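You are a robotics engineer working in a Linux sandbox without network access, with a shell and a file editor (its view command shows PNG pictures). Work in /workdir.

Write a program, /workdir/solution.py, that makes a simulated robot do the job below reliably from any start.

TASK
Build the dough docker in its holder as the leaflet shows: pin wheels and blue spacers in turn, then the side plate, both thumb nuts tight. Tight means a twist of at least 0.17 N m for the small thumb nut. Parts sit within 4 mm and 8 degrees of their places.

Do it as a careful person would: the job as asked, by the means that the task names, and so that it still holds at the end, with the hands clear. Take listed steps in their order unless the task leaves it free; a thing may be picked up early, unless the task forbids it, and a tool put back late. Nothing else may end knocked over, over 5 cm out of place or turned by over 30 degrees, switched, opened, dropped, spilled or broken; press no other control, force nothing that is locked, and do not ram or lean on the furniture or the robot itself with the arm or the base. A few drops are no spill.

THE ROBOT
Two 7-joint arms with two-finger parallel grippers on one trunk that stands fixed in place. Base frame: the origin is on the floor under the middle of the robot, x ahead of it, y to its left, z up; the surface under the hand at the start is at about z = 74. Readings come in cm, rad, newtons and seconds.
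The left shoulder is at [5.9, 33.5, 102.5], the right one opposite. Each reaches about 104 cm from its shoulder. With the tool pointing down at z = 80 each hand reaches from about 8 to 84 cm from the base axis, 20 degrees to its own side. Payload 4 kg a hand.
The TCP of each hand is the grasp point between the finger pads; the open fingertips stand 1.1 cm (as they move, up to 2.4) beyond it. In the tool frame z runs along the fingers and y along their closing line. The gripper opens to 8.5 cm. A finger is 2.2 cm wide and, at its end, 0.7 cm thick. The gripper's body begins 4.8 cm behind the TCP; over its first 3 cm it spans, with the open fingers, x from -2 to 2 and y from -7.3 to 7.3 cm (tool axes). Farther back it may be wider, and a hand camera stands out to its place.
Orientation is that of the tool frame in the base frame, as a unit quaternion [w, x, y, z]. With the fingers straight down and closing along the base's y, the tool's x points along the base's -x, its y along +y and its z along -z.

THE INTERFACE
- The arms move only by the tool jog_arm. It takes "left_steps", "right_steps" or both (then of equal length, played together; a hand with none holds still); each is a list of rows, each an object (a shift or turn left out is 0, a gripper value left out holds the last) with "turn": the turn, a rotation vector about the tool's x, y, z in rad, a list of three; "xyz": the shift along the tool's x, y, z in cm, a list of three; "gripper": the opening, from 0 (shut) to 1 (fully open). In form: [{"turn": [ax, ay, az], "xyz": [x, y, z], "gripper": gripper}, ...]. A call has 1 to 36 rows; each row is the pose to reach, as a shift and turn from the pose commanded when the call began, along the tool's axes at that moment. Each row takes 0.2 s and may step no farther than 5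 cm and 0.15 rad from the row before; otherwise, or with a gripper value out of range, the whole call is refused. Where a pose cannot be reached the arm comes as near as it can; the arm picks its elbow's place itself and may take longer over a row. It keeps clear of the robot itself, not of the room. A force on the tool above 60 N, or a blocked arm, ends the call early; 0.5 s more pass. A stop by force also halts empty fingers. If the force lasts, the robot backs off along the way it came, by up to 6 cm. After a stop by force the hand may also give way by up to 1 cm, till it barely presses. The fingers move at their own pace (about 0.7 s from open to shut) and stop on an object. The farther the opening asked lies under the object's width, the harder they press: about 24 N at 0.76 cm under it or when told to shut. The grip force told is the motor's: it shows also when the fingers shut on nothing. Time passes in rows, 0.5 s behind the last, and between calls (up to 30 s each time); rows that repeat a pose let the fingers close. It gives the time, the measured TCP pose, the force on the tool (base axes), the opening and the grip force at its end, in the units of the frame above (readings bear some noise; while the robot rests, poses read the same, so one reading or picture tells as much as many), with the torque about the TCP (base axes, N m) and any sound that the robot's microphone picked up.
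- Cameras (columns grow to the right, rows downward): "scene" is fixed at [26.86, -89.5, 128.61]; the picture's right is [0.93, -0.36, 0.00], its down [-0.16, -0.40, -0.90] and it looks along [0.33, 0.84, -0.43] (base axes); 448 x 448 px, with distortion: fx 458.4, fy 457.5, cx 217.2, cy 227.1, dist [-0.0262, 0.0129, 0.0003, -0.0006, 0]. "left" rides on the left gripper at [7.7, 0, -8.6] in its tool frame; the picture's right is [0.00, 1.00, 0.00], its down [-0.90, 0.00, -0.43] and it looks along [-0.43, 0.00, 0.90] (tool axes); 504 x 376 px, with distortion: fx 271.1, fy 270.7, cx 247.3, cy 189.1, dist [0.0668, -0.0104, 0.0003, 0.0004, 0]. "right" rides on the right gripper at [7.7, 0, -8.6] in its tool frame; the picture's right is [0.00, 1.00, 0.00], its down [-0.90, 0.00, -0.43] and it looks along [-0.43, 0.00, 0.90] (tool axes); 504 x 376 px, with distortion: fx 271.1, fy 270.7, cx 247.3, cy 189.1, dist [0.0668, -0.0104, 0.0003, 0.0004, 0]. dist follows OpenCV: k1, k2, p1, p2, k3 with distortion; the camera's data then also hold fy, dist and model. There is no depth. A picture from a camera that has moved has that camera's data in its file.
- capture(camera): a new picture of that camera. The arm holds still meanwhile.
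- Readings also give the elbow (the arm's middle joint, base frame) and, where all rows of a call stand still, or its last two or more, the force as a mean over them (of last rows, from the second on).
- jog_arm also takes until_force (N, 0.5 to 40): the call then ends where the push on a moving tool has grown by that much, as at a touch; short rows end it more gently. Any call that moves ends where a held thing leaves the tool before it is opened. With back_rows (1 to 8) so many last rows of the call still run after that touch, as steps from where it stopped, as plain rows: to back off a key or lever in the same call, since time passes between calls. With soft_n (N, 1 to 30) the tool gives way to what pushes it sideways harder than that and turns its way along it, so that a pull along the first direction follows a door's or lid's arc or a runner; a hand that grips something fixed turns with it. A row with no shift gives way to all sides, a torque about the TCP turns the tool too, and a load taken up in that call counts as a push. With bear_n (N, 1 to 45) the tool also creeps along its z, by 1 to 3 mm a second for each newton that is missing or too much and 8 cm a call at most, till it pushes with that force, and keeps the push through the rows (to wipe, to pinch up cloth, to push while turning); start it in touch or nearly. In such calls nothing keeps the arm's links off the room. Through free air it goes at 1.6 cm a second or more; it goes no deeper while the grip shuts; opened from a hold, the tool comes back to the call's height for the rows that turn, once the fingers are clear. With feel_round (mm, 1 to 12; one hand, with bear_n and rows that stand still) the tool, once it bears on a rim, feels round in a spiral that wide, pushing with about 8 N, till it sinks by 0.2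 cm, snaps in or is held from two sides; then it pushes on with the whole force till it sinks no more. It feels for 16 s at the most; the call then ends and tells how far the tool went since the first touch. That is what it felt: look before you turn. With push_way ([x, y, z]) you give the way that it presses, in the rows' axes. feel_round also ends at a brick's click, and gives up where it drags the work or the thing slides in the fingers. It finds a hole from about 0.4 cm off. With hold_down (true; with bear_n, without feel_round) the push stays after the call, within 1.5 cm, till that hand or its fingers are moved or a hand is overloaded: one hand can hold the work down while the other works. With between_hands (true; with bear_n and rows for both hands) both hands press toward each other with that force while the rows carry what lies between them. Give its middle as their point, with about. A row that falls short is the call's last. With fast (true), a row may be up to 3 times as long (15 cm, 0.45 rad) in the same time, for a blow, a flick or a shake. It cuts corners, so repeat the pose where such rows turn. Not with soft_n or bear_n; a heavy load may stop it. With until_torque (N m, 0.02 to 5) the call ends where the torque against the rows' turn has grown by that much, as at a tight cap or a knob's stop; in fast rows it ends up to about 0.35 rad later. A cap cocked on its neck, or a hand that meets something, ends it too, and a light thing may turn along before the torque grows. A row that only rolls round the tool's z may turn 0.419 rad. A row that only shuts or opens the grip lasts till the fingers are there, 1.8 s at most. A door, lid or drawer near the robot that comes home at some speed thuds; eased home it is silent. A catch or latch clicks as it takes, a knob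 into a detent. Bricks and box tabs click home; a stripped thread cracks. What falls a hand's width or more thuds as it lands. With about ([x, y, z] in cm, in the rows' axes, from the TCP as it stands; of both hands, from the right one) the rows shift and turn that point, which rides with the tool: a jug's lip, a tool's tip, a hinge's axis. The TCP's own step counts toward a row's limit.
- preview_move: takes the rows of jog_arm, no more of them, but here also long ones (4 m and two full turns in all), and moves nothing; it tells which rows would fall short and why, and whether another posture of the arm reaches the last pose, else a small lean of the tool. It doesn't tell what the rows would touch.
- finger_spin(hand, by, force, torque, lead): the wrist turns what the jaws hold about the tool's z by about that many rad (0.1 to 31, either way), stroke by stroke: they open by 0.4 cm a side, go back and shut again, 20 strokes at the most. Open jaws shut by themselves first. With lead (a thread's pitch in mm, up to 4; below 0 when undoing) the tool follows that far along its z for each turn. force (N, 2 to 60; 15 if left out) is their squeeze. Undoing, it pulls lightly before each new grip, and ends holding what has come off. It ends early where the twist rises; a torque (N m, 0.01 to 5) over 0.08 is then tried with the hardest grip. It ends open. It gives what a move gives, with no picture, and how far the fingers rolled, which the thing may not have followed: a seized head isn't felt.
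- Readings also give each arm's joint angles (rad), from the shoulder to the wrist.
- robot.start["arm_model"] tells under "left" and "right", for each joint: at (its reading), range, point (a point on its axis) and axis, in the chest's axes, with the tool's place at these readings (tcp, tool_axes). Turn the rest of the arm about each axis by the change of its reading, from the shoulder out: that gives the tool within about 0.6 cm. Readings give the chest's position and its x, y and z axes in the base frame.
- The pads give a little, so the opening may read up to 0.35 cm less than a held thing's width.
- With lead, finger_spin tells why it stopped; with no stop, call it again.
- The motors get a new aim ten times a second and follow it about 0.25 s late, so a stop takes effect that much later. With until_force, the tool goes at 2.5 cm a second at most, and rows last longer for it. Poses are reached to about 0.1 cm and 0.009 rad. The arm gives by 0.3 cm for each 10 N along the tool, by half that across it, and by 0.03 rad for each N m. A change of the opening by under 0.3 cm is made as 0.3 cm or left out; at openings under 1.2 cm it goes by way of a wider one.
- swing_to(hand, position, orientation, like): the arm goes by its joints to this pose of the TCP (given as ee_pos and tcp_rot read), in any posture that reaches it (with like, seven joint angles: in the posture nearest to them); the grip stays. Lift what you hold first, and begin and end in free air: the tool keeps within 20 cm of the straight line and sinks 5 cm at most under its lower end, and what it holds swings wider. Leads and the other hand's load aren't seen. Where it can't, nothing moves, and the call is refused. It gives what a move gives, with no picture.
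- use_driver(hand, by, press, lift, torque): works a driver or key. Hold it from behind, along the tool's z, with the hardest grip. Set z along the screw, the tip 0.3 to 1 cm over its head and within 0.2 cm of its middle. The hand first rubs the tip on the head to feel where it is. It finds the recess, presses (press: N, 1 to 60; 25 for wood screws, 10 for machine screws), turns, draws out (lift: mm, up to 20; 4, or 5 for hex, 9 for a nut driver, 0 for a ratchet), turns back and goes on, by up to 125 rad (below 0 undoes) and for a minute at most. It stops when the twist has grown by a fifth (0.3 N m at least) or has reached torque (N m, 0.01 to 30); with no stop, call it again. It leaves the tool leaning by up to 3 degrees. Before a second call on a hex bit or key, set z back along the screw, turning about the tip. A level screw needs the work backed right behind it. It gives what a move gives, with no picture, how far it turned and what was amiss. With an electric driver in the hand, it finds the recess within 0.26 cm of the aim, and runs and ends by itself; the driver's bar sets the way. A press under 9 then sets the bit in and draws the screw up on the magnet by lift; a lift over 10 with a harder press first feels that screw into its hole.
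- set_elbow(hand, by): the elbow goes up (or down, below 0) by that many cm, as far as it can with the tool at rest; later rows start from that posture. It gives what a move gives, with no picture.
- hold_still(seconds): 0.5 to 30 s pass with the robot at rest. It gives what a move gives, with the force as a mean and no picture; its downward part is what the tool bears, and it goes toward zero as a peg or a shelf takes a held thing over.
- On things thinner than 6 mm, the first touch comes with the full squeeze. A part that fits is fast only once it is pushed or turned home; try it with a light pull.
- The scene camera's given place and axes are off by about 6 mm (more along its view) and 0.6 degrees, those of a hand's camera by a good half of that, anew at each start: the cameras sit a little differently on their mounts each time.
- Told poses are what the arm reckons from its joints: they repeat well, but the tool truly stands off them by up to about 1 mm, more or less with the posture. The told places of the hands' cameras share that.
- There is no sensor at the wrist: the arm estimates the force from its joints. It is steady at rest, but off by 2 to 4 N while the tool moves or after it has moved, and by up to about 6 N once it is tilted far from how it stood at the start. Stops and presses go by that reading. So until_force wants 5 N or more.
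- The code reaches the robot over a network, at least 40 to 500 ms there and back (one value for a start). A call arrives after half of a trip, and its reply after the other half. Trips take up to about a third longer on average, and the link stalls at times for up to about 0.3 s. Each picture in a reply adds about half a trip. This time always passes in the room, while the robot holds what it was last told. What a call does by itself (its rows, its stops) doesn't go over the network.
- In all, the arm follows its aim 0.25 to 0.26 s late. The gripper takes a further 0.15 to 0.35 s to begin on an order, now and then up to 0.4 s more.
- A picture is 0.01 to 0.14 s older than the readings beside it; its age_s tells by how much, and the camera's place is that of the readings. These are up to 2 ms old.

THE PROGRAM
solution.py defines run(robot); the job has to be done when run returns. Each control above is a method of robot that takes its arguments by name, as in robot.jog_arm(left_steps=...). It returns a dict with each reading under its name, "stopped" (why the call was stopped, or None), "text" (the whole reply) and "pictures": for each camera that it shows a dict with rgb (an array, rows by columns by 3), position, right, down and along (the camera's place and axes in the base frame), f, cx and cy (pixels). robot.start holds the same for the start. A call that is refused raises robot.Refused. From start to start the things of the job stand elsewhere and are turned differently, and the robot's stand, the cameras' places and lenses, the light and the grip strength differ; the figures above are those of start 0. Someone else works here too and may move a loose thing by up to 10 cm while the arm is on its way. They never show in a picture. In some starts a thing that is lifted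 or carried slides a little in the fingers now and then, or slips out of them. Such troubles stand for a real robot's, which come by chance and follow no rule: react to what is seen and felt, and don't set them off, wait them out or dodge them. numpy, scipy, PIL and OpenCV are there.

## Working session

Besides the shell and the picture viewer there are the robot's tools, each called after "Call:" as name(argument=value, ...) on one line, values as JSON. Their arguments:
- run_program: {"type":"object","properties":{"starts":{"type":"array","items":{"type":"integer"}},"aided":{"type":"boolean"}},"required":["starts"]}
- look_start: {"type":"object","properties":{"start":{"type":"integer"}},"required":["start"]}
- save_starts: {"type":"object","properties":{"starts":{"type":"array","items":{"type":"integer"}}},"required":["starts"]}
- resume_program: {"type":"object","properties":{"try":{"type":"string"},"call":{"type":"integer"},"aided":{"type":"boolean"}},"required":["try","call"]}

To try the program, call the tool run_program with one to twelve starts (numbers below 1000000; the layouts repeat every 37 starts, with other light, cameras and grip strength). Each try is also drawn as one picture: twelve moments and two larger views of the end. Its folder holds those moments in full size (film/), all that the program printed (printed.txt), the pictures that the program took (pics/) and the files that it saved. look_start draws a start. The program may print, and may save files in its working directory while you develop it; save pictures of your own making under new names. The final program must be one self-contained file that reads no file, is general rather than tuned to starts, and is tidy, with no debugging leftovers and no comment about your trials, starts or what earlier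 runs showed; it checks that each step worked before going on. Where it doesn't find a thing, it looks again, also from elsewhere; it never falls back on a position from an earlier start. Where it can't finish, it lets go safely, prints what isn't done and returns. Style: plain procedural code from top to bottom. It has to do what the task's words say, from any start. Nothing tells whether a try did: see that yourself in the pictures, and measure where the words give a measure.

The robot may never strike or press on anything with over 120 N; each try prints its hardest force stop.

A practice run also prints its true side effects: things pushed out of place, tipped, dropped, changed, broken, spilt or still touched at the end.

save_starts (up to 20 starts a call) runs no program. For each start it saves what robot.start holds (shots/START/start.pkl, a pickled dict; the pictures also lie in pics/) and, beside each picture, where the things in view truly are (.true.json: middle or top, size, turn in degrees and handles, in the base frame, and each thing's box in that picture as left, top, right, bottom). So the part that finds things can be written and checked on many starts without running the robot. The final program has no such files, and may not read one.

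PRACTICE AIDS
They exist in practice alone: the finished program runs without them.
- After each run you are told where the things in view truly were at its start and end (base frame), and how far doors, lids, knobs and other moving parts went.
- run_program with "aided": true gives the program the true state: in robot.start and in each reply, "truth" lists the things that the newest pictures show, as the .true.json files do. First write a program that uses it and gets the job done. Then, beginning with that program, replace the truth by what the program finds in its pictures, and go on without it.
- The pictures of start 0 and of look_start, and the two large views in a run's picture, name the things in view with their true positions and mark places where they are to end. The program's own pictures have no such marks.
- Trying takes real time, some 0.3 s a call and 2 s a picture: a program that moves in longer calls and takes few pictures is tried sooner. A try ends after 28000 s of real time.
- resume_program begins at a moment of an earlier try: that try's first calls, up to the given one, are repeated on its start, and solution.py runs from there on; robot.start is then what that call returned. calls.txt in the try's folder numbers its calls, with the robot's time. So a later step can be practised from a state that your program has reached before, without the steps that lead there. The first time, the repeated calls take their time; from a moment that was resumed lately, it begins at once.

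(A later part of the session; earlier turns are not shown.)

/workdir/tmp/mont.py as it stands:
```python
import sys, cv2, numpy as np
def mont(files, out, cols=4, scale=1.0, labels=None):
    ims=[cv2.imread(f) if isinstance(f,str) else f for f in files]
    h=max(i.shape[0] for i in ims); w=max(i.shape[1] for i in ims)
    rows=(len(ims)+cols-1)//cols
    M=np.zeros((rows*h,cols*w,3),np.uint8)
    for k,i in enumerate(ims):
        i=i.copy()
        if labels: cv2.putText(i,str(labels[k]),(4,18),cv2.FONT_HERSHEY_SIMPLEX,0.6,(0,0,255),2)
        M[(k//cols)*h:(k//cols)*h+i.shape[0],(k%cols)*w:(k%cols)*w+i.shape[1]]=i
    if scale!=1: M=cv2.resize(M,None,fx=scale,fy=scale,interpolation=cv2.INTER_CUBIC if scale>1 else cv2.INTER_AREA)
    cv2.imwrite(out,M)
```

View /workdir/tmp/m0.png

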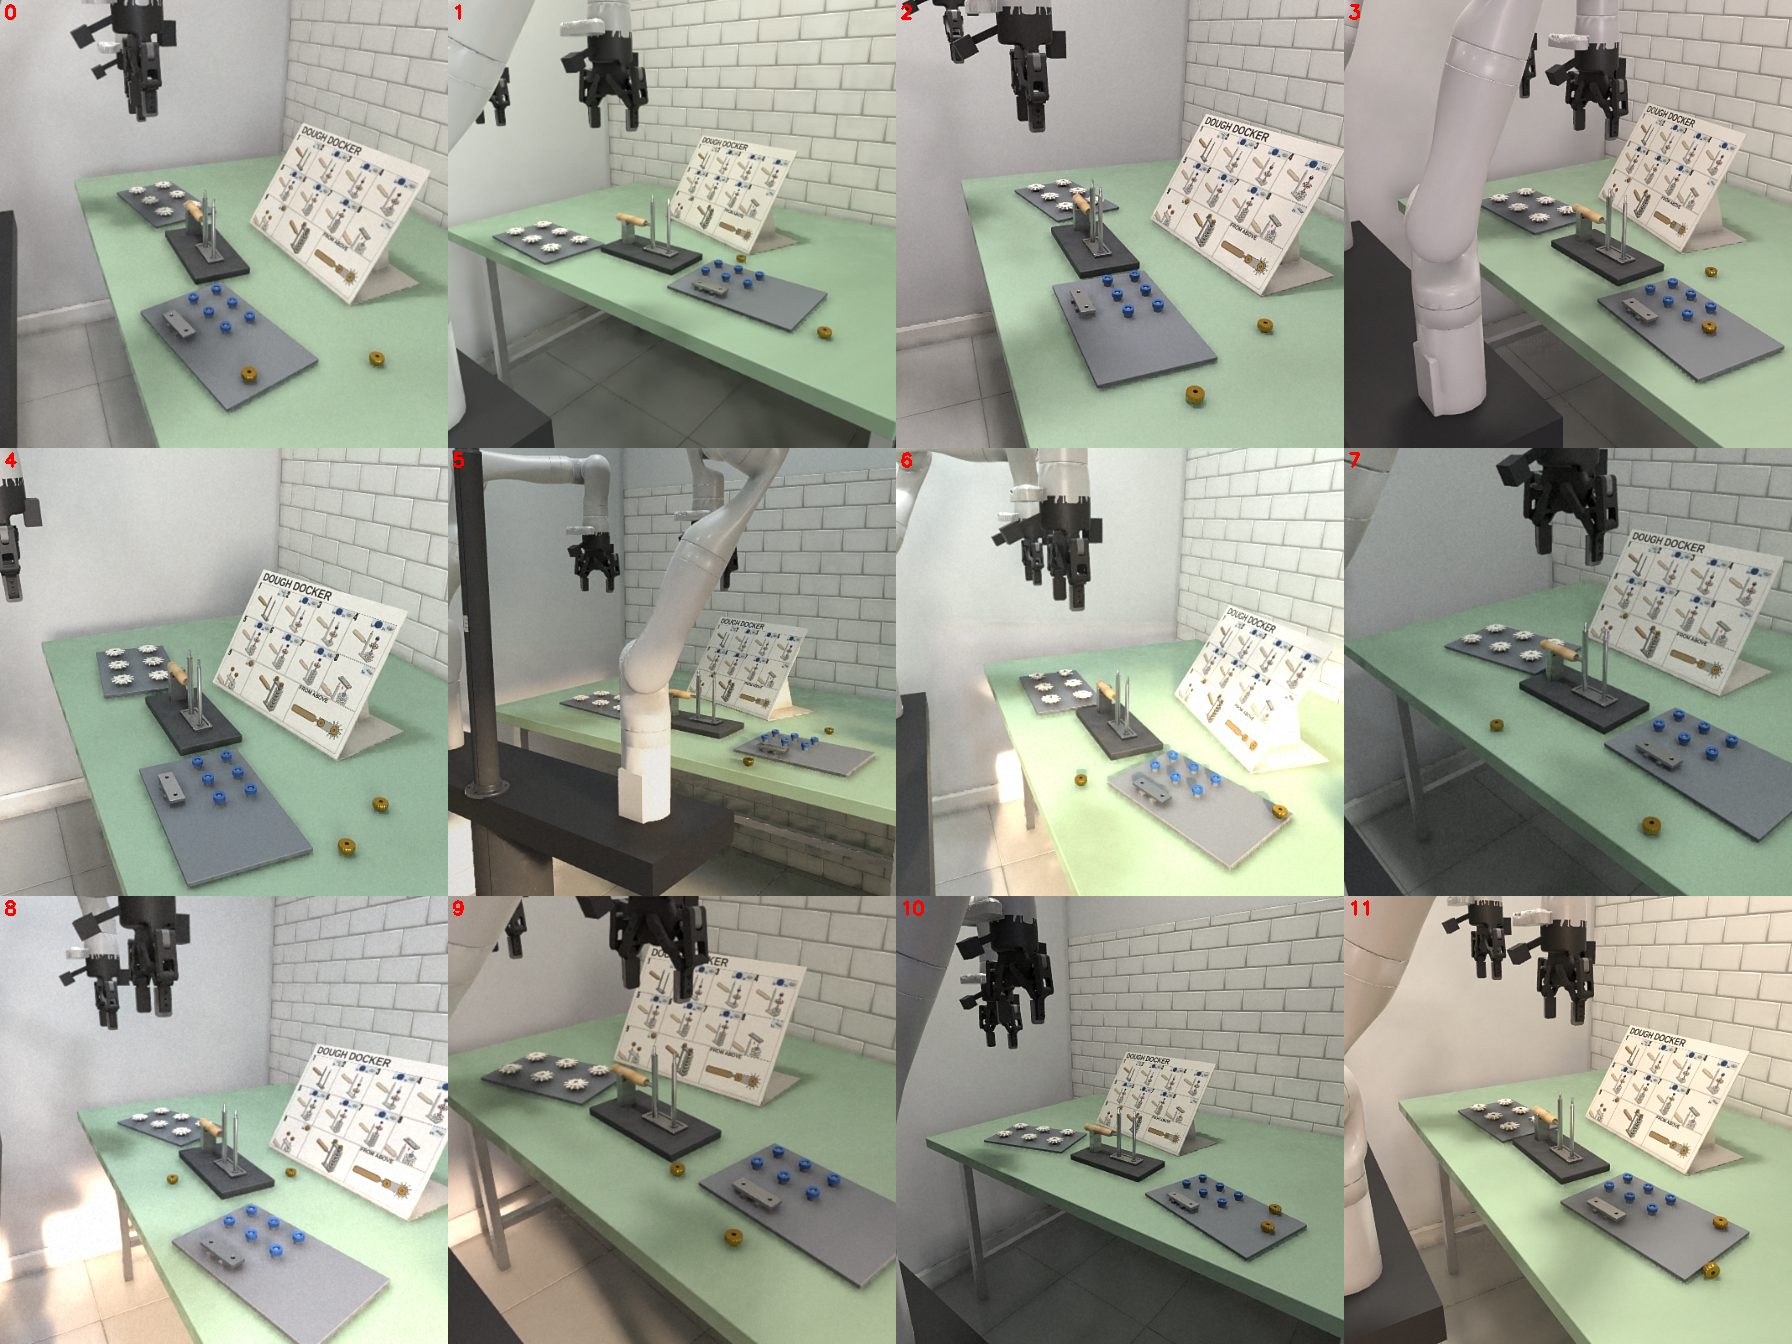

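View /workdir/tmp/a.png

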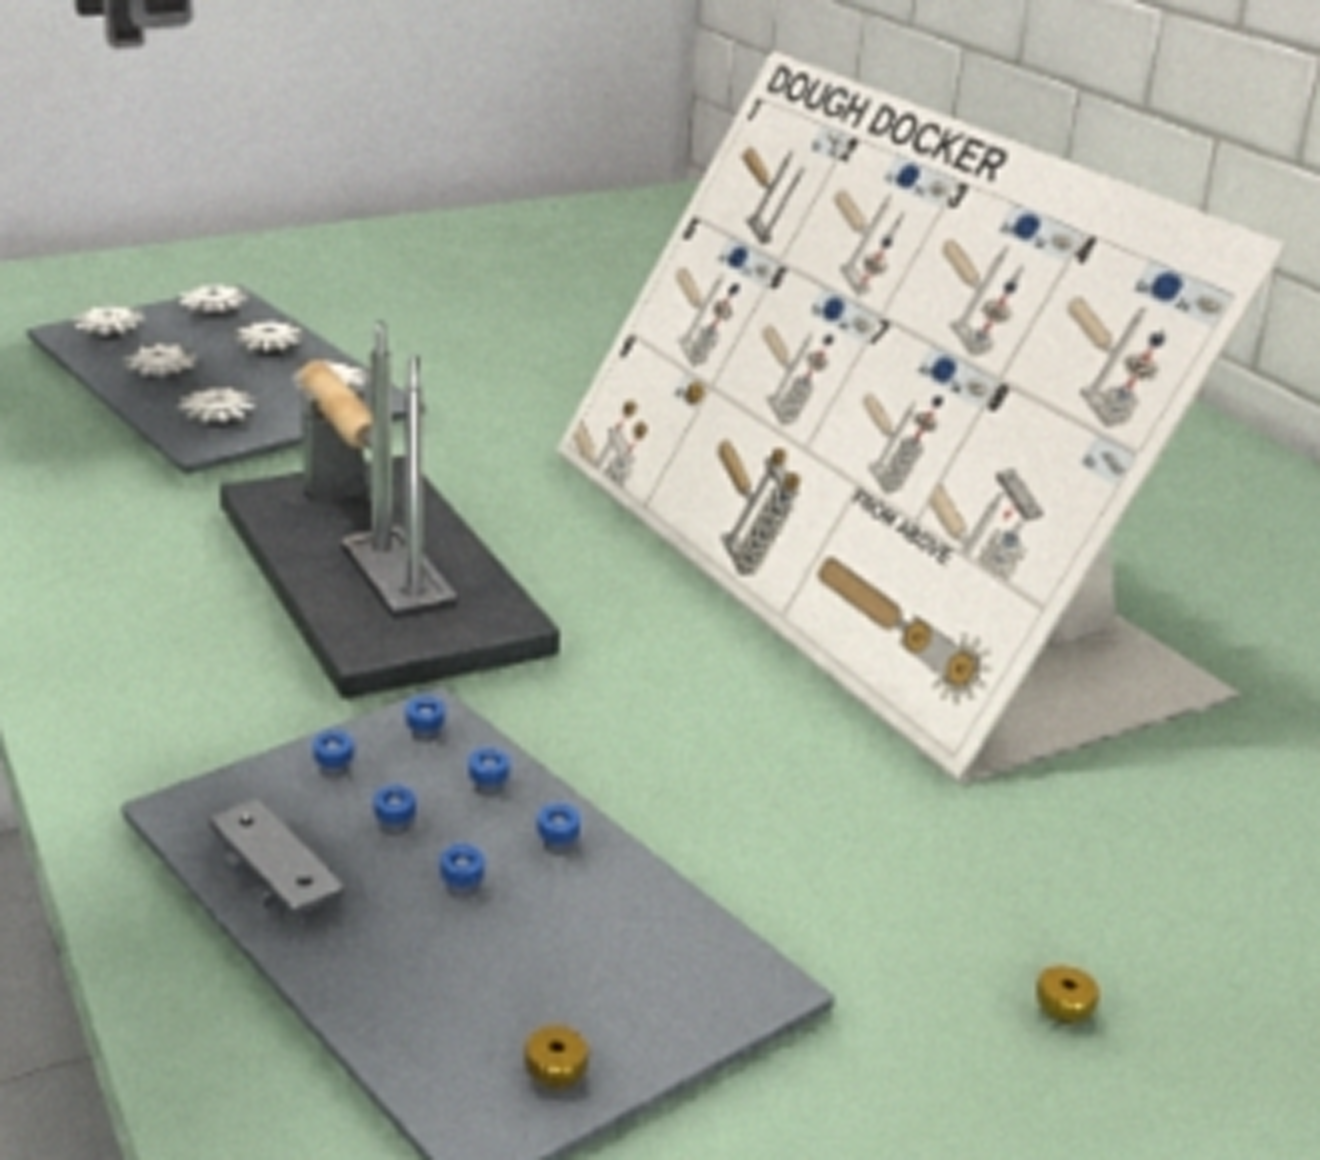

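```bash
cd /workdir; cat > tmp/base.py <<'EOF'
import numpy as np, cv2, pickle
from scipy.spatial.transform import Rotation as Rot
DOWN=np.array([[-1.,0,0],[0,1,0],[0,0,-1]])
S={}
def Rz(a): return Rot.from_rotvec([0,0,a]).as_matrix()
def Ry(a): return Rot.from_rotvec([0,a,0]).as_matrix()
def Rx(a): return Rot.from_rotvec([a,0,0]).as_matrix()
def pose(h):
    r=S['r']; q=r[h+'_tcp_rot']
    return np.array(r[h+'_ee_pos'],float), Rot.from_quat([q[1],q[2],q[3],q[0]]).as_matrix()
def rows_to(h,p,R,step=4.0,astep=0.13,grip=None):
    p0,R0=pose(h)
    d=R0.T@(np.array(p,float)-p0); rv=Rot.from_matrix(R0.T@R).as_rotvec()
    n=max(1,int(np.ceil(max(np.linalg.norm(d)/step,np.linalg.norm(rv)/astep))))
    rows=[{'xyz':list(d*k/n),'turn':list(rv*k/n)} for k in range(1,n+1)]
    if grip is not None:
        for r in rows: r['gripper']=grip
    return rows
def move(robot,h,p,R,step=4.0,grip=None,hold=1,**kw):
    rows=rows_to(h,p,R,step,grip=grip)
    rows+= [rows[-1]]*hold
    if len(rows)>36:
        S['r']=robot.jog_arm(**{h+'_steps':rows[:30]},**kw)
        return move(robot,h,p,R,step,grip,hold,**kw)
    S['r']=robot.jog_arm(**{h+'_steps':rows},**kw)
    return S['r']
def cam_to_tcp(campos,R):
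    return np.array(campos)-R@np.array([7.7,0,-8.6])
N=[0]
def snap(robot,h,tag=''):
    r=robot.capture(camera=h); S['r']={**S['r'],**r}
    N[0]+=1
    pickle.dump(r,open(f'snap{N[0]:03d}_{tag}.pkl','wb'))
    return r['pictures'][h]
EOF
cat tmp/base.py > solution.py; cat >> solution.py <<'EOF'
def run(robot):
    S['r']=robot.start
    T=robot.start['truth']
    print(T)
    h='right'
    r=move(robot,'left',[45,35,105],DOWN)
    print(r['text']); print(list(r.keys()), list(r['pictures'].keys()))
    # leaflet
    R=Ry(-0.6)@DOWN
    r=move(robot,h,[60,-2,108],R); print(r['text'])
    snap(robot,h,'leaf')
    for y in (-8,8):
      for z in (104,):
        r=move(robot,h,[72,y,z],R); print(r['text'])
        snap(robot,h,'leaf')
    r=move(robot,h,[55,-2,106],DOWN)
    r=move(robot,h,[59.5,-2,96],DOWN); print(r['text'])
    snap(robot,h,'rod')
    R=Ry(-0.9)@DOWN
    r=move(robot,h,[48,0,96],DOWN)
    r=move(robot,h,[50,0,84],R); print(r['text'])
    snap(robot,h,'rodside')
    r=move(robot,h,[45,-20,95],DOWN)
    r=move(robot,h,[45.1,-24,80],DOWN); snap(robot,h,'plate')
    r=move(robot,h,[51.5,-22.6,80],DOWN); snap(robot,h,'spacer')
    r=move(robot,h,[51.8,-39.9,80],DOWN); snap(robot,h,'nut')
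    r=move(robot,h,[47,-39.9,80],Ry(-0.7)@DOWN); snap(robot,h,'nut')
    r=move(robot,h,[47,-39.9,90],DOWN)
    r=move(robot,'left',[56,25.1,81],DOWN); snap(robot,'left','wheel')
    r=move(robot,'left',[50,25.1,81],Ry(-0.7)@DOWN); snap(robot,'left','wheel')
    r=move(robot,'left',[50,25.1,95],DOWN)
    print(robot.capture(camera='scene')['text'])
EOF
```

```text
(no output)
```

Call:
run_program(starts=[0], aided=true)

```text
start 0: the program ran to its end; ended at 47 s after 29 calls; force stops 0; side effects: none; picture: runs/003_start0/film.png
truly, at the start (base frame, cm): pin wheel middle [52.5, 43.7, 76.3], turned -79.0 degrees; spacer ring middle [55.6, -16.0, 76.2], turned -77.0 degrees; pin wheel middle [54.2, 34.4, 76.3], turned -72.0 degrees; spacer ring middle [56.8, -21.3, 76.2], turned -77.0 degrees; pin wheel middle [56.0, 25.1, 76.3], turned -65.0 degrees; spacer ring middle [58.1, -26.7, 76.2], turned -77.0 degrees; pin wheel middle [61.3, 45.4, 76.3], turned -58.0 degrees; spacer ring middle [50.2, -17.2, 76.2], turned -77.0 degrees; pin wheel middle [63.1, 36.1, 76.3], turned -51.0 degrees; spacer ring middle [51.5, -22.6, 76.2], turned -77.0 degrees; pin wheel middle [64.8, 26.8, 76.3], turned -44.0 degrees; spacer ring middle [52.7, -27.9, 76.2], turned -77.0 degrees; side plate middle [45.1, -24.0, 76.1], turned -77.0 degrees; small thumb nut middle [51.8, -39.9, 75.7], turned 9.0 degrees; small thumb nut middle [73.8, -43.5, 74.7], turned -22.0 degrees; docker frame middle [59.5, 4.3, 83.2], turned -90.0 degrees
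truly, at the end (base frame, cm): pin wheel middle [52.5, 43.7, 76.3], turned -79.0 degrees; spacer ring middle [55.6, -16.0, 76.2], turned -77.0 degrees; pin wheel middle [54.2, 34.4, 76.3], turned -72.0 degrees; spacer ring middle [56.8, -21.3, 76.2], turned -77.0 degrees; pin wheel middle [56.0, 25.1, 76.3], turned -65.0 degrees; spacer ring middle [58.1, -26.7, 76.2], turned -77.0 degrees; pin wheel middle [61.3, 45.4, 76.3], turned -58.0 degrees; spacer ring middle [50.2, -17.2, 76.2], turned -77.0 degrees; pin wheel middle [63.1, 36.1, 76.3], turned -51.0 degrees; spacer ring middle [51.5, -22.6, 76.2], turned -77.0 degrees; pin wheel middle [64.8, 26.8, 76.3], turned -44.0 degrees; spacer ring middle [52.7, -27.9, 76.2], turned -77.0 degrees; side plate middle [45.1, -24.0, 76.1], turned -77.0 degrees; small thumb nut middle [51.8, -39.9, 75.7], turned 9.0 degrees; small thumb nut middle [73.8, -43.5, 74.7], turned -22.0 degrees; parts board middle [52.2, -28.0, 75.2], turned -77.0 degrees
]
right_elbow: [30.79, -27.59, 136.0]
right joints allow a turn about the tool's z of: [6.283, -0.873]
chest position: [0.01, 0.01, 102.48]
chest axes: [[1.0, 0.0, 0.0], [0.0, 1.0, 0.0], [0.0, 0.0, 1.0]]
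time: 9.0
left_ee_pos: [44.99, 35.02, 105.0]
left_tcp_rot: [0.0, -0.002, 1.0, 0.0]
left_contact_force: [1.1, 0.0, -0.5]
left_moment: [0.21, 0.1, 0.03]
left_width: 8.52
left_finger_force: 0.2
left_joint angles: [-0.67, 0.298, -0.819, 1.593, 0.222, 1.347, 2.964]
left_elbow: [14.91, 40.99, 142.81]
right_ee_pos: [72.0, 8.03, 104.02]
right_tcp_rot: [0.295, -0.001, 0.956, 0.0]
right_contact_force: [-1.1, 1.3, -0.5]
right_moment: [-0.24, -0.08, -0.2]
right_width: 8.52
right_finger_force: 0.0
right_joint angles: [0.578, 0.901, -0.403, 0.691, 0.775, 1.197, 2.229]
right_elbow: [33.8, -15.59, 128.8]
right joints allow a turn about the tool's z of: [5.585, -0.873]
chest position: [0.01, 0.01, 102.48]
chest axes: [[1.0, 0.0, 0.0], [0.0, 1.0, 0.0], [0.0, 0.0, 1.0]]
time: 13.1
left_ee_pos: [45.02, 35.0, 104.99]
left_tcp_rot: [0.0, -0.002, 1.0, 0.0]
left_contact_force: [0.3, 0.6, 0.3]
left_moment: [-0.03, -0.09, 0.18]
left_width: 8.52
left_finger_force: 0.1
left_joint angles: [-0.668, 0.3, -0.819, 1.592, 0.222, 1.347, 2.962]
left_elbow: [14.91, 40.99, 142.81]
right_ee_pos: [59.48, -2.08, 95.89]
right_tcp_rot: [-0.004, -0.002, 1.0, 0.0]
right_contact_force: [1.1, 0.3, -0.5]
right_moment: [-0.14, 0.15, -0.09]
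right_width: 8.52
right_finger_force: 0.1
right_joint angles: [0.311, 0.885, -0.574, 0.871, 0.431, 1.485, 2.405]
right_elbow: [37.0, -23.7, 129.39]
right joints allow a turn about the tool's z of: [5.934, -0.698]
chest position: [0.01, 0.01, 102.48]
chest axes: [[1.0, 0.0, 0.0], [0.0, 1.0, 0.0], [0.0, 0.0, 1.0]]
time: 18.1
left_ee_pos: [45.01, 35.0, 104.99]
left_tcp_rot: [0.0, -0.002, 1.0, 0.0]
left_contact_force: [0.0, -1.0, 0.2]
left_moment: [0.23, -0.13, 0.1]
left_width: 8.52
left_finger_force: 0.1
left_joint angles: [-0.668, 0.3, -0.819, 1.593, 0.222, 1.347, 2.962]
left_elbow: [14.91, 40.99, 142.81]
right_ee_pos: [49.97, -0.02, 83.94]
right_tcp_rot: [0.434, 0.002, 0.901, -0.005]
right_contact_force: [-1.3, -0.3, 1.6]
right_moment: [-0.1, -0.01, 0.18]
right_width: 8.52
right_finger_force: 0.0
right_joint angles: [1.049, 0.756, 0.024, 2.065, 1.822, 0.759, 0.405]
right_elbow: [20.81, -8.19, 133.09]
right joints allow a turn about the tool's z of: [3.491, -3.665]
chest position: [0.01, 0.01, 102.48]
chest axes: [[1.0, 0.0, 0.0], [0.0, 1.0, 0.0], [0.0, 0.0, 1.0]]
taken
```

```bash
cd /workdir; ls -R runs/003_start0 | head -120; cat runs/003_start0/calls.txt | cut -c1-200; head -c 3500 runs/003_start0/printed.txt | tail -c 1500
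```

```text
runs/003_start0:
calls.txt
film
film.png
pics
printed.txt
snap001_leaf.pkl
snap002_leaf.pkl
snap003_leaf.pkl
snap004_rod.pkl
snap005_rodside.pkl
snap006_plate.pkl
snap007_spacer.pkl
snap008_nut.pkl
snap009_nut.pkl
snap010_wheel.pkl
snap011_wheel.pkl
solution.py

runs/003_start0/film:
00_0s.png
01_6s.png
02_11s.png
03_11s.png
04_18s.png
05_24s.png
06_32s.png
07_38s.png
08_46s.png
09_46s.png
10_46s.png
11_47s.png

runs/003_start0/pics:
000_left.json
000_left.png
000_right.json
000_right.png
000_scene.json
000_scene.png
003_right.json
003_right.png
006_right.json
006_right.png
008_right.json
008_right.png
012_right.json
012_right.png
016_right.json
016_right.png
020_right.json
020_right.png
022_right.json
022_right.png
024_right.json
024_right.png
027_right.json
027_right.png
031_left.json
031_left.png
033_left.json
033_left.png
036_scene.json
036_scene.png
1 1.7 s jog_arm
2 4.0 s jog_arm
3 4.3 s capture
4 6.4 s jog_arm
5 6.7 s capture
6 9.0 s jog_arm
7 9.3 s capture
8 11.4 s jog_arm
9 13.1 s jog_arm
10 13.3 s capture
11 15.1 s jog_arm
12 18.1 s jog_arm
13 18.4 s capture
14 21.9 s jog_arm
15 23.8 s jog_arm
16 24.1 s capture
17 25.6 s jog_arm
18 26.0 s capture
19 28.1 s jog_arm
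20 28.4 s capture
21 32.3 s jog_arm
22 32.5 s capture
23 35.5 s jog_arm
24 38.0 s jog_arm
25 38.3 s capture
26 41.7 s jog_arm
27 42.0 s capture
28 46.2 s jog_arm
29 46.5 s capture
name': 'docker frame', 'centre': [59.5, 4.3, 83.2], 'size': [19.1, 2.6, 14.9], 'yaw': -90.0, 'tilt': 0, 'foot_top_z': [75.8, 90.7]}]
time: 1.7
left_ee_pos: [45.0, 35.01, 104.99]
left_tcp_rot: [0.0, -0.002, 1.0, -0.001]
left_contact_force: [1.2, -0.6, 0.8]
left_moment: [0.26, 0.0, 0.11]
left_width: 8.52
left_finger_force: 0.0
left_joint angles: [-0.67, 0.298, -0.819, 1.593, 0.222, 1.346, 2.964]
left_elbow: [14.91, 40.99, 142.81]
right_ee_pos: [42.78, -16.82, 114.34]
right_tcp_rot: [0.0, 0.0, 1.0, 0.0]
right_contact_force: [0.5, -0.2, -0.2]
right_moment: [0.01, 0.17, -0.08]
right_width: 8.52
right_finger_force: 0.0
right_joint angles: [-0.017, 0.26, -0.595, 1.292, 0.145, 1.634, 2.59]
right_elbow: [16.41, -33.79, 143.2]
left joints allow a turn about the tool's z of: [0.873, -6.283]
chest position: [0.01, 0.01, 102.48]
chest axes: [[1.0, 0.0001, 0.0], [-0.0001, 1.0, 0.0], [0.0, 0.0, 1.0]]
['stopped', 'text', 'time', 'left_ee_pos', 'left_tcp_rot', 'left_contact_force', 'left_moment', 'left_width', 'left_finger_force', 'left_joint angles', 'left_elbow', 'right_ee_pos', 'right_tcp_rot', 'right_contact_force', 'right_moment', 'right_width', 'right_finger_force', 'right_joint angles', 'right_elbow', "left joints allow a turn about the tool's z of", 'chest position', 'chest axes', 'truth', 'pictures'] []
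time: 4.0
left_ee_pos: [45.0, 35.02, 104.99]
left_tcp_rot: [0.0, -0.002, 1.0, 0.0]
left_contact_force: [1.5, -0.1, -0.2]
left_moment: [0.15, 0.05, -0.02]
left_width: 8.52
left_finger_
```

```bash
cd /workdir; python3 -c "
import sys; sys.path.insert(0,'tmp')
from mont import *
d='runs/003_start0/pics/'
ims=[cv2.rotate(cv2.imread(d+f),cv2.ROTATE_180) for f in ['003_right.png','006_right.png','008_right.png','016_right.png']]
mont(ims,'tmp/a.png',2,2)
mont([d+f for f in ['012_right.png','020_right.png','022_right.png','024_right.png','027_right.png','031_left.png']],'tmp/b.png',3,1.3)
"
```

```text
(no output)
```

View /workdir/tmp/a.png

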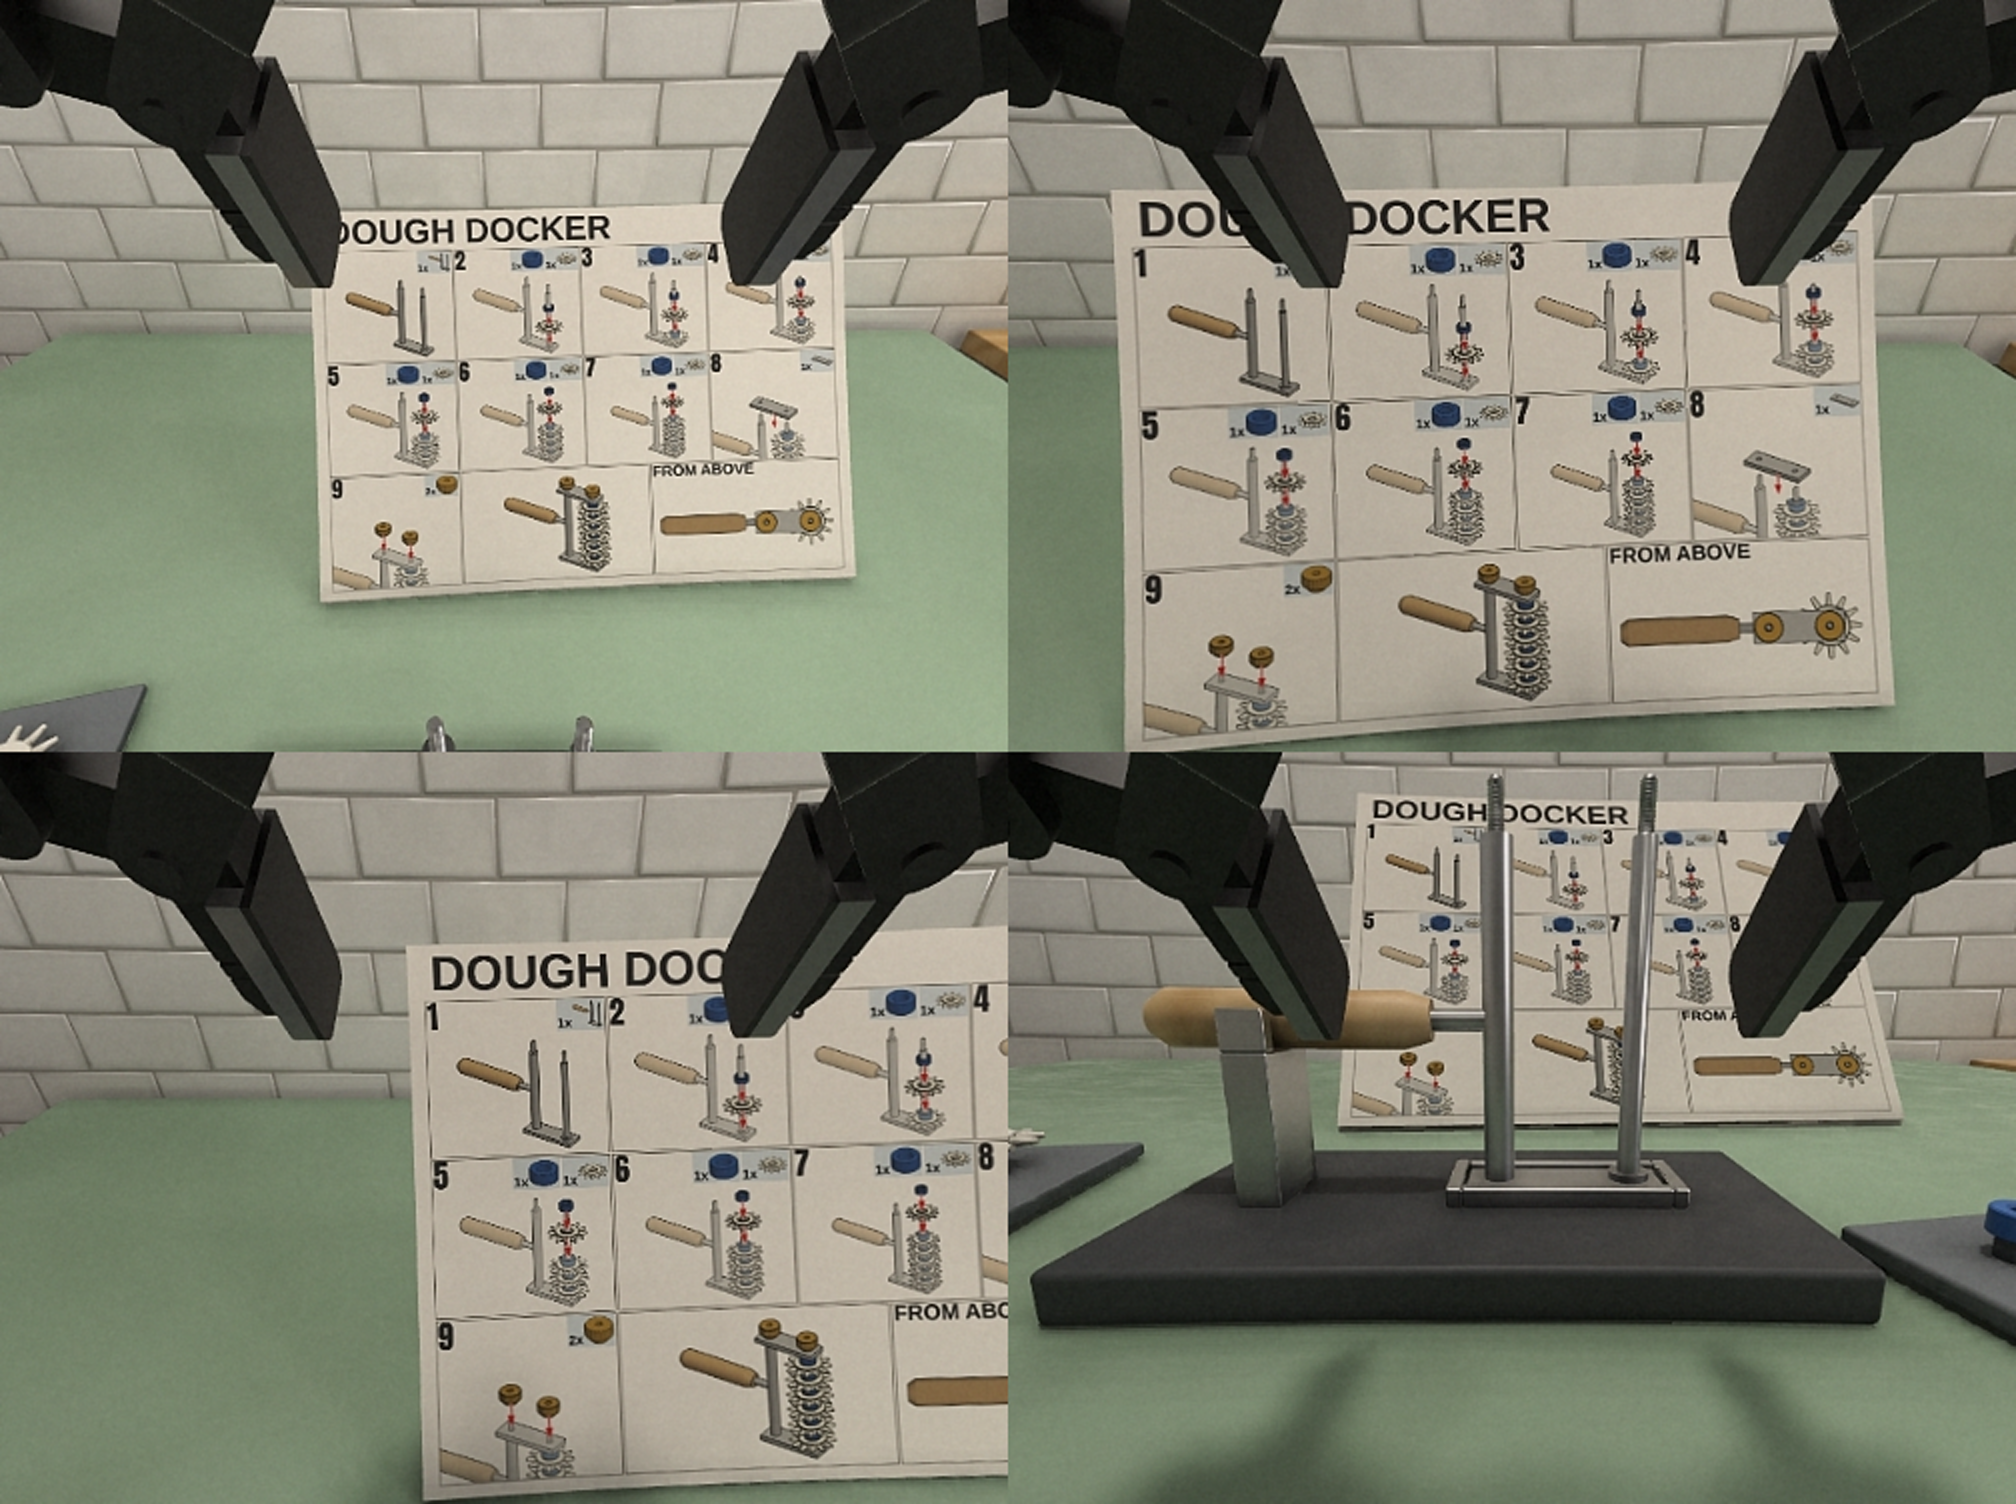

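View /workdir/tmp/b.png

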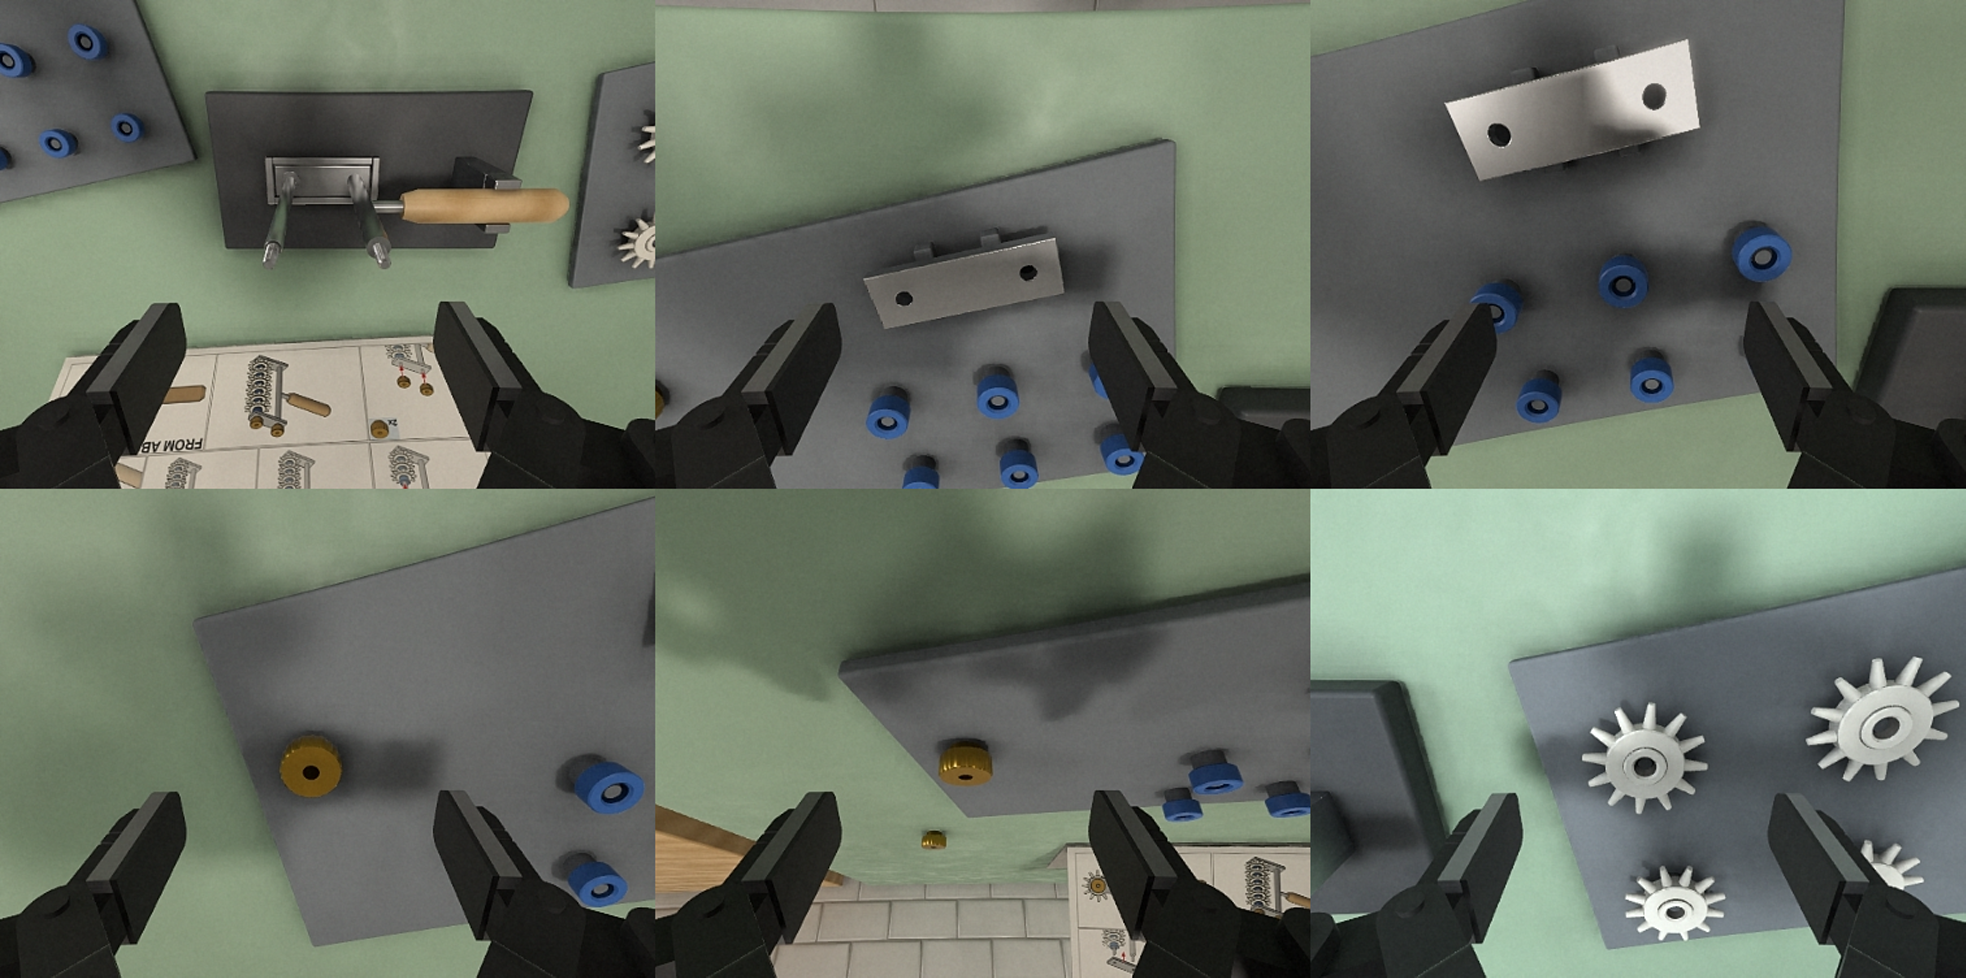

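```bash
cd /workdir; python3 - <<'EOF'
import json,pickle,numpy as np
for s in range(37):
    T={}
    for c in ['scene','left','right']:
        for t in json.load(open(f'/workdir/shots/{s}/pics/000_{c}.true.json'))['things']:
            T[(t['name'],tuple(t['centre']))]=t
    st=pickle.load(open(f'/workdir/shots/{s}/start.pkl','rb'))
    L=np.array(st['arm_model']['left']['point'][1])[:2]; R=np.array(st['arm_model']['right']['point'][1])[:2]
    def d(n,S): return [round(float(np.linalg.norm(np.array(k[1][:2])-S)),0) for k in T if k[0]==n]
    fr=[k[1] for k in T if k[0]=='docker frame']
    ax=np.array([fr[0][0],fr[0][1]-8.25]) if fr else None
    print(s,st['chest position'],st['left_tcp_rot'],st['right_tcp_rot'],'wheelL',max(d('pin wheel',L)),'wheelR',min(d('pin wheel',R)),max(d('pin wheel',R)),'spR',max(d('spacer ring',R)),'nutR',d('small thumb nut',R),'axle',None if ax is None else (ax.round(1),np.linalg.norm(ax-L).round(1),np.linalg.norm(ax-R).round(1)))
EOF
python3 -c "
import sys; sys.path.insert(0,'tmp')
from mont import *
mont([f'shots/{i}/pics/000_scene.png' for i in range(12,37)],'tmp/m0.png',5,0.9,list(range(12,37)))
"
```

```text
0 [0.01, 0.01, 102.48] [0.0, -0.002, 1.0, 0.0] [0.0, 0.0, 1.0, 0.0] wheelL 59.0 wheelR 77.0 96.0 spR 53.0 nutR [46.0, 69.0] axle (array([59.5, -4. ]), np.float64(65.4), np.float64(61.1))
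1 [0.01, 0.0, 102.47] [0.0, 0.0, 1.0, 0.0] [0.0, 0.0, 1.0, 0.0] wheelL 65.0 wheelR 60.0 79.0 spR 68.0 nutR [76.0, 64.0] axle None
2 [-0.01, 0.0, 102.48] [0.0, 0.0, 1.0, 0.0] [0.0, 0.0, 1.0, 0.0] wheelL 69.0 wheelR 80.0 98.0 spR 63.0 nutR [60.0, 77.0] axle None
3 [-0.0, -0.0, 102.5] [0.0, 0.0, 1.0, 0.0] [0.001, 0.0, 1.0, 0.0] wheelL 58.0 wheelR 69.0 89.0 spR 50.0 nutR [44.0, 62.0] axle (array([ 54.5, -14. ]), np.float64(67.8), np.float64(52.5))
4 [-0.01, -0.0, 102.47] [0.0, 0.0, 1.0, 0.0] [0.001, -0.001, 1.0, 0.001] wheelL 71.0 wheelR 80.0 100.0 spR 70.0 nutR [77.0, 87.0] axle (array([74.5, -9. ]), np.float64(80.8), np.float64(72.8))
5 [-0.01, 0.01, 102.47] [0.0, 0.0, 1.0, 0.0] [0.001, 0.0, 1.0, 0.001] wheelL 61.0 wheelR 71.0 92.0 spR 57.0 nutR [70.0, 35.0] axle (array([ 59.5, -14. ]), np.float64(71.5), np.float64(57.3))
6 [-0.0, -0.02, 102.48] [0.0, 0.0, 1.0, 0.0] [0.001, 0.0, 1.0, 0.001] wheelL 53.0 wheelR 70.0 91.0 spR 63.0 nutR [43.0, 67.0] axle None
7 [-0.01, -0.01, 102.48] [0.0, 0.0, 1.0, 0.0] [0.001, 0.0, 1.0, 0.001] wheelL 75.0 wheelR 74.0 91.0 spR 65.0 nutR [42.0, 46.0] axle (array([ 64.5, -19. ]), np.float64(78.7), np.float64(60.6))
8 [0.01, -0.01, 102.5] [-0.001, -0.002, 1.0, -0.001] [-0.001, -0.001, 1.0, 0.001] wheelL 68.0 wheelR 73.0 88.0 spR 58.0 nutR [72.0, 50.0] axle (array([ 64.5, -19. ]), np.float64(78.5), np.float64(60.6))
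9 [-0.0, -0.01, 102.48] [0.0, 0.0, 1.0, 0.0] [0.001, 0.0, 1.0, 0.0] wheelL 63.0 wheelR 66.0 82.0 spR 62.0 nutR [41.0, 45.0] axle None
10 [0.01, 0.0, 102.48] [0.001, -0.001, 1.0, 0.0] [0.001, 0.0, 1.0, 0.0] wheelL 79.0 wheelR 76.0 91.0 spR 71.0 nutR [66.0, 72.0] axle (array([ 74.5, -24. ]), np.float64(89.2), np.float64(68.6))
11 [0.01, -0.02, 102.49] [0.001, 0.001, 1.0, 0.0] [0.0, -0.001, 1.0, 0.0] wheelL 59.0 wheelR 60.0 79.0 spR 57.0 nutR [55.0, 61.0] axle (array([ 54.5, -19. ]), np.float64(71.2), np.float64(51.0))
12 [0.01, 0.0, 102.49] [0.0, -0.001, 1.0, 0.0] [-0.001, 0.0, 1.0, 0.0] wheelL 60.0 wheelR 71.0 89.0 spR 63.0 nutR [61.0, 49.0] axle (array([59.5, -9. ]), np.float64(68.3), np.float64(58.9))
13 [0.02, 0.01, 102.49] [0.0, -0.002, 1.0, 0.0] [0.0, -0.001, 1.0, 0.0] wheelL 75.0 wheelR 80.0 100.0 spR 71.0 nutR [76.0, 47.0] axle (array([ 69.5, -14. ]), np.float64(79.4), np.float64(66.7))
14 [-0.01, 0.0, 102.47] [0.0, 0.0, 1.0, 0.0] [0.002, 0.0, 1.0, -0.001] wheelL 71.0 wheelR 74.0 92.0 spR 67.0 nutR [60.0, 49.0] axle (array([ 64.5, -19. ]), np.float64(78.6), np.float64(60.6))
15 [0.02, -0.0, 102.49] [0.0, -0.001, 1.0, 0.0] [0.0, 0.0, 1.0, 0.0] wheelL 76.0 wheelR 73.0 94.0 spR 68.0 nutR [81.0, 53.0] axle (array([ 69.5, -24. ]), np.float64(85.5), np.float64(64.6))
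16 [-0.02, -0.01, 102.49] [0.0, 0.002, 1.0, 0.0] [-0.001, -0.002, 1.0, 0.0] wheelL 72.0 wheelR 77.0 98.0 spR 72.0 nutR [55.0, 49.0] axle None
17 [-0.01, -0.01, 102.48] [0.0, 0.0, 1.0, 0.0] [0.0, 0.0, 1.0, 0.001] wheelL 59.0 wheelR 72.0 93.0 spR 67.0 nutR [46.0, 68.0] axle (array([64.5, -9. ]), np.float64(72.3), np.float64(63.7))
18 [0.01, 0.01, 102.48] [0.0, 0.0, 1.0, 0.0] [0.001, 0.0, 1.0, 0.0] wheelL 66.0 wheelR 69.0 89.0 spR 58.0 nutR [69.0, 58.0] axle (array([ 64.5, -19. ]), np.float64(78.4), np.float64(60.6))
19 [0.01, -0.01, 102.48] [0.0, 0.0, 1.0, 0.002] [0.001, -0.001, 1.0, 0.0] wheelL 62.0 wheelR 63.0 79.0 spR 49.0 nutR [53.0, 58.0] axle None
20 [0.01, 0.01, 102.48] [0.0, 0.0, 1.0, 0.0] [0.001, -0.001, 1.0, -0.001] wheelL 72.0 wheelR 74.0 93.0 spR 69.0 nutR [45.0, 53.0] axle None
21 [0.01, 0.01, 102.47] [0.001, -0.001, 1.0, -0.001] [0.001, -0.001, 1.0, 0.0] wheelL 62.0 wheelR 61.0 80.0 spR 51.0 nutR [51.0, 65.0] axle (array([ 54.5, -24. ]), np.float64(75.1), np.float64(48.8))
22 [-0.01, 0.02, 102.46] [0.0, -0.001, 1.0, 0.0] [0.001, -0.001, 1.0, 0.0] wheelL 70.0 wheelR 66.0 82.0 spR 68.0 nutR [81.0, 55.0] axle None
23 [-0.01, -0.01, 102.48] [0.0, 0.0, 1.0, 0.0] [0.0, 0.0, 1.0, -0.001] wheelL 69.0 wheelR 67.0 88.0 spR 76.0 nutR [48.0, 52.0] axle (array([ 69.5, -24. ]), np.float64(85.5), np.float64(64.6))
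24 [-0.01, 0.01, 102.48] [0.0, -0.001, 1.0, 0.0] [0.0, -0.001, 1.0, 0.0] wheelL 62.0 wheelR 70.0 87.0 spR 56.0 nutR [67.0, 66.0] axle None
25 [-0.01, -0.0, 102.47] [0.0, -0.001, 1.0, 0.0] [0.001, -0.002, 1.0, 0.0] wheelL 60.0 wheelR 64.0 84.0 spR 58.0 nutR [45.0, 76.0] axle (array([ 59.5, -19. ]), np.float64(74.8), np.float64(55.8))
26 [-0.01, -0.01, 102.47] [0.0, 0.0, 1.0, 0.0] [0.001, -0.001, 1.0, 0.0] wheelL 52.0 wheelR 72.0 92.0 spR 61.0 nutR [56.0, 50.0] axle (array([59.5, -4. ]), np.float64(65.4), np.float64(61.0))
27 [-0.01, 0.01, 102.48] [0.0, -0.001, 1.0, -0.001] [0.001, 0.001, 1.0, 0.001] wheelL 74.0 wheelR 83.0 102.0 spR 62.0 nutR [55.0, 76.0] axle None
28 [-0.0, -0.0, 102.48] [0.0, -0.001, 1.0, 0.0] [0.001, 0.0, 1.0, 0.001] wheelL 55.0 wheelR 72.0 92.0 spR 53.0 nutR [33.0, 60.0] axle (array([54.5, -4. ]), np.float64(61.4), np.float64(56.9))
29 [-0.0, -0.0, 102.48] [-0.001, 0.0, 1.0, 0.0] [0.0, -0.001, 1.0, 0.0] wheelL 57.0 wheelR 69.0 90.0 spR 56.0 nutR [71.0, 50.0] axle (array([59.5, -9. ]), np.float64(68.1), np.float64(59.0))
30 [-0.02, 0.0, 102.48] [0.0, -0.001, 1.0, -0.001] [0.001, 0.0, 1.0, 0.001] wheelL 67.0 wheelR 80.0 101.0 spR 56.0 nutR [63.0, 65.0] axle None
31 [-0.01, -0.0, 102.48] [0.0, -0.001, 1.0, 0.0] [0.0, -0.001, 1.0, 0.0] wheelL 68.0 wheelR 74.0 91.0 spR 59.0 nutR [75.0, 55.0] axle None
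32 [-0.0, 0.01, 102.47] [0.001, 0.0, 1.0, 0.0] [0.001, -0.002, 1.0, 0.0] wheelL 68.0 wheelR 82.0 101.0 spR 72.0 nutR [39.0, 60.0] axle (array([64.5, -4. ]), np.float64(69.5), np.float64(65.5))
33 [-0.0, 0.01, 102.47] [0.001, 0.0, 1.0, 0.0] [0.0, 0.0, 1.0, 0.0] wheelL 68.0 wheelR 77.0 97.0 spR 69.0 nutR [45.0, 52.0] axle (array([69.5, -9. ]), np.float64(76.4), np.float64(68.1))
34 [0.0, 0.01, 102.48] [0.0, -0.001, 1.0, 0.0] [-0.002, 0.002, 1.0, 0.002] wheelL 69.0 wheelR 72.0 87.0 spR 63.0 nutR [77.0, 55.0] axle (array([ 69.5, -19. ]), np.float64(82.2), np.float64(65.5))
35 [-0.0, 0.0, 102.47] [0.0, 0.0, 1.0, 0.0] [0.0, 0.001, 1.0, 0.0] wheelL 66.0 wheelR 76.0 95.0 spR 61.0 nutR [74.0, 51.0] axle (array([64.5, -9. ]), np.float64(72.3), np.float64(63.6))
36 [0.0, 0.01, 102.48] [-0.002, -0.005, 1.0, -0.001] [0.0, 0.0, 1.0, 0.0] wheelL 74.0 wheelR 77.0 95.0 spR 63.0 nutR [67.0, 68.0] axle None
```

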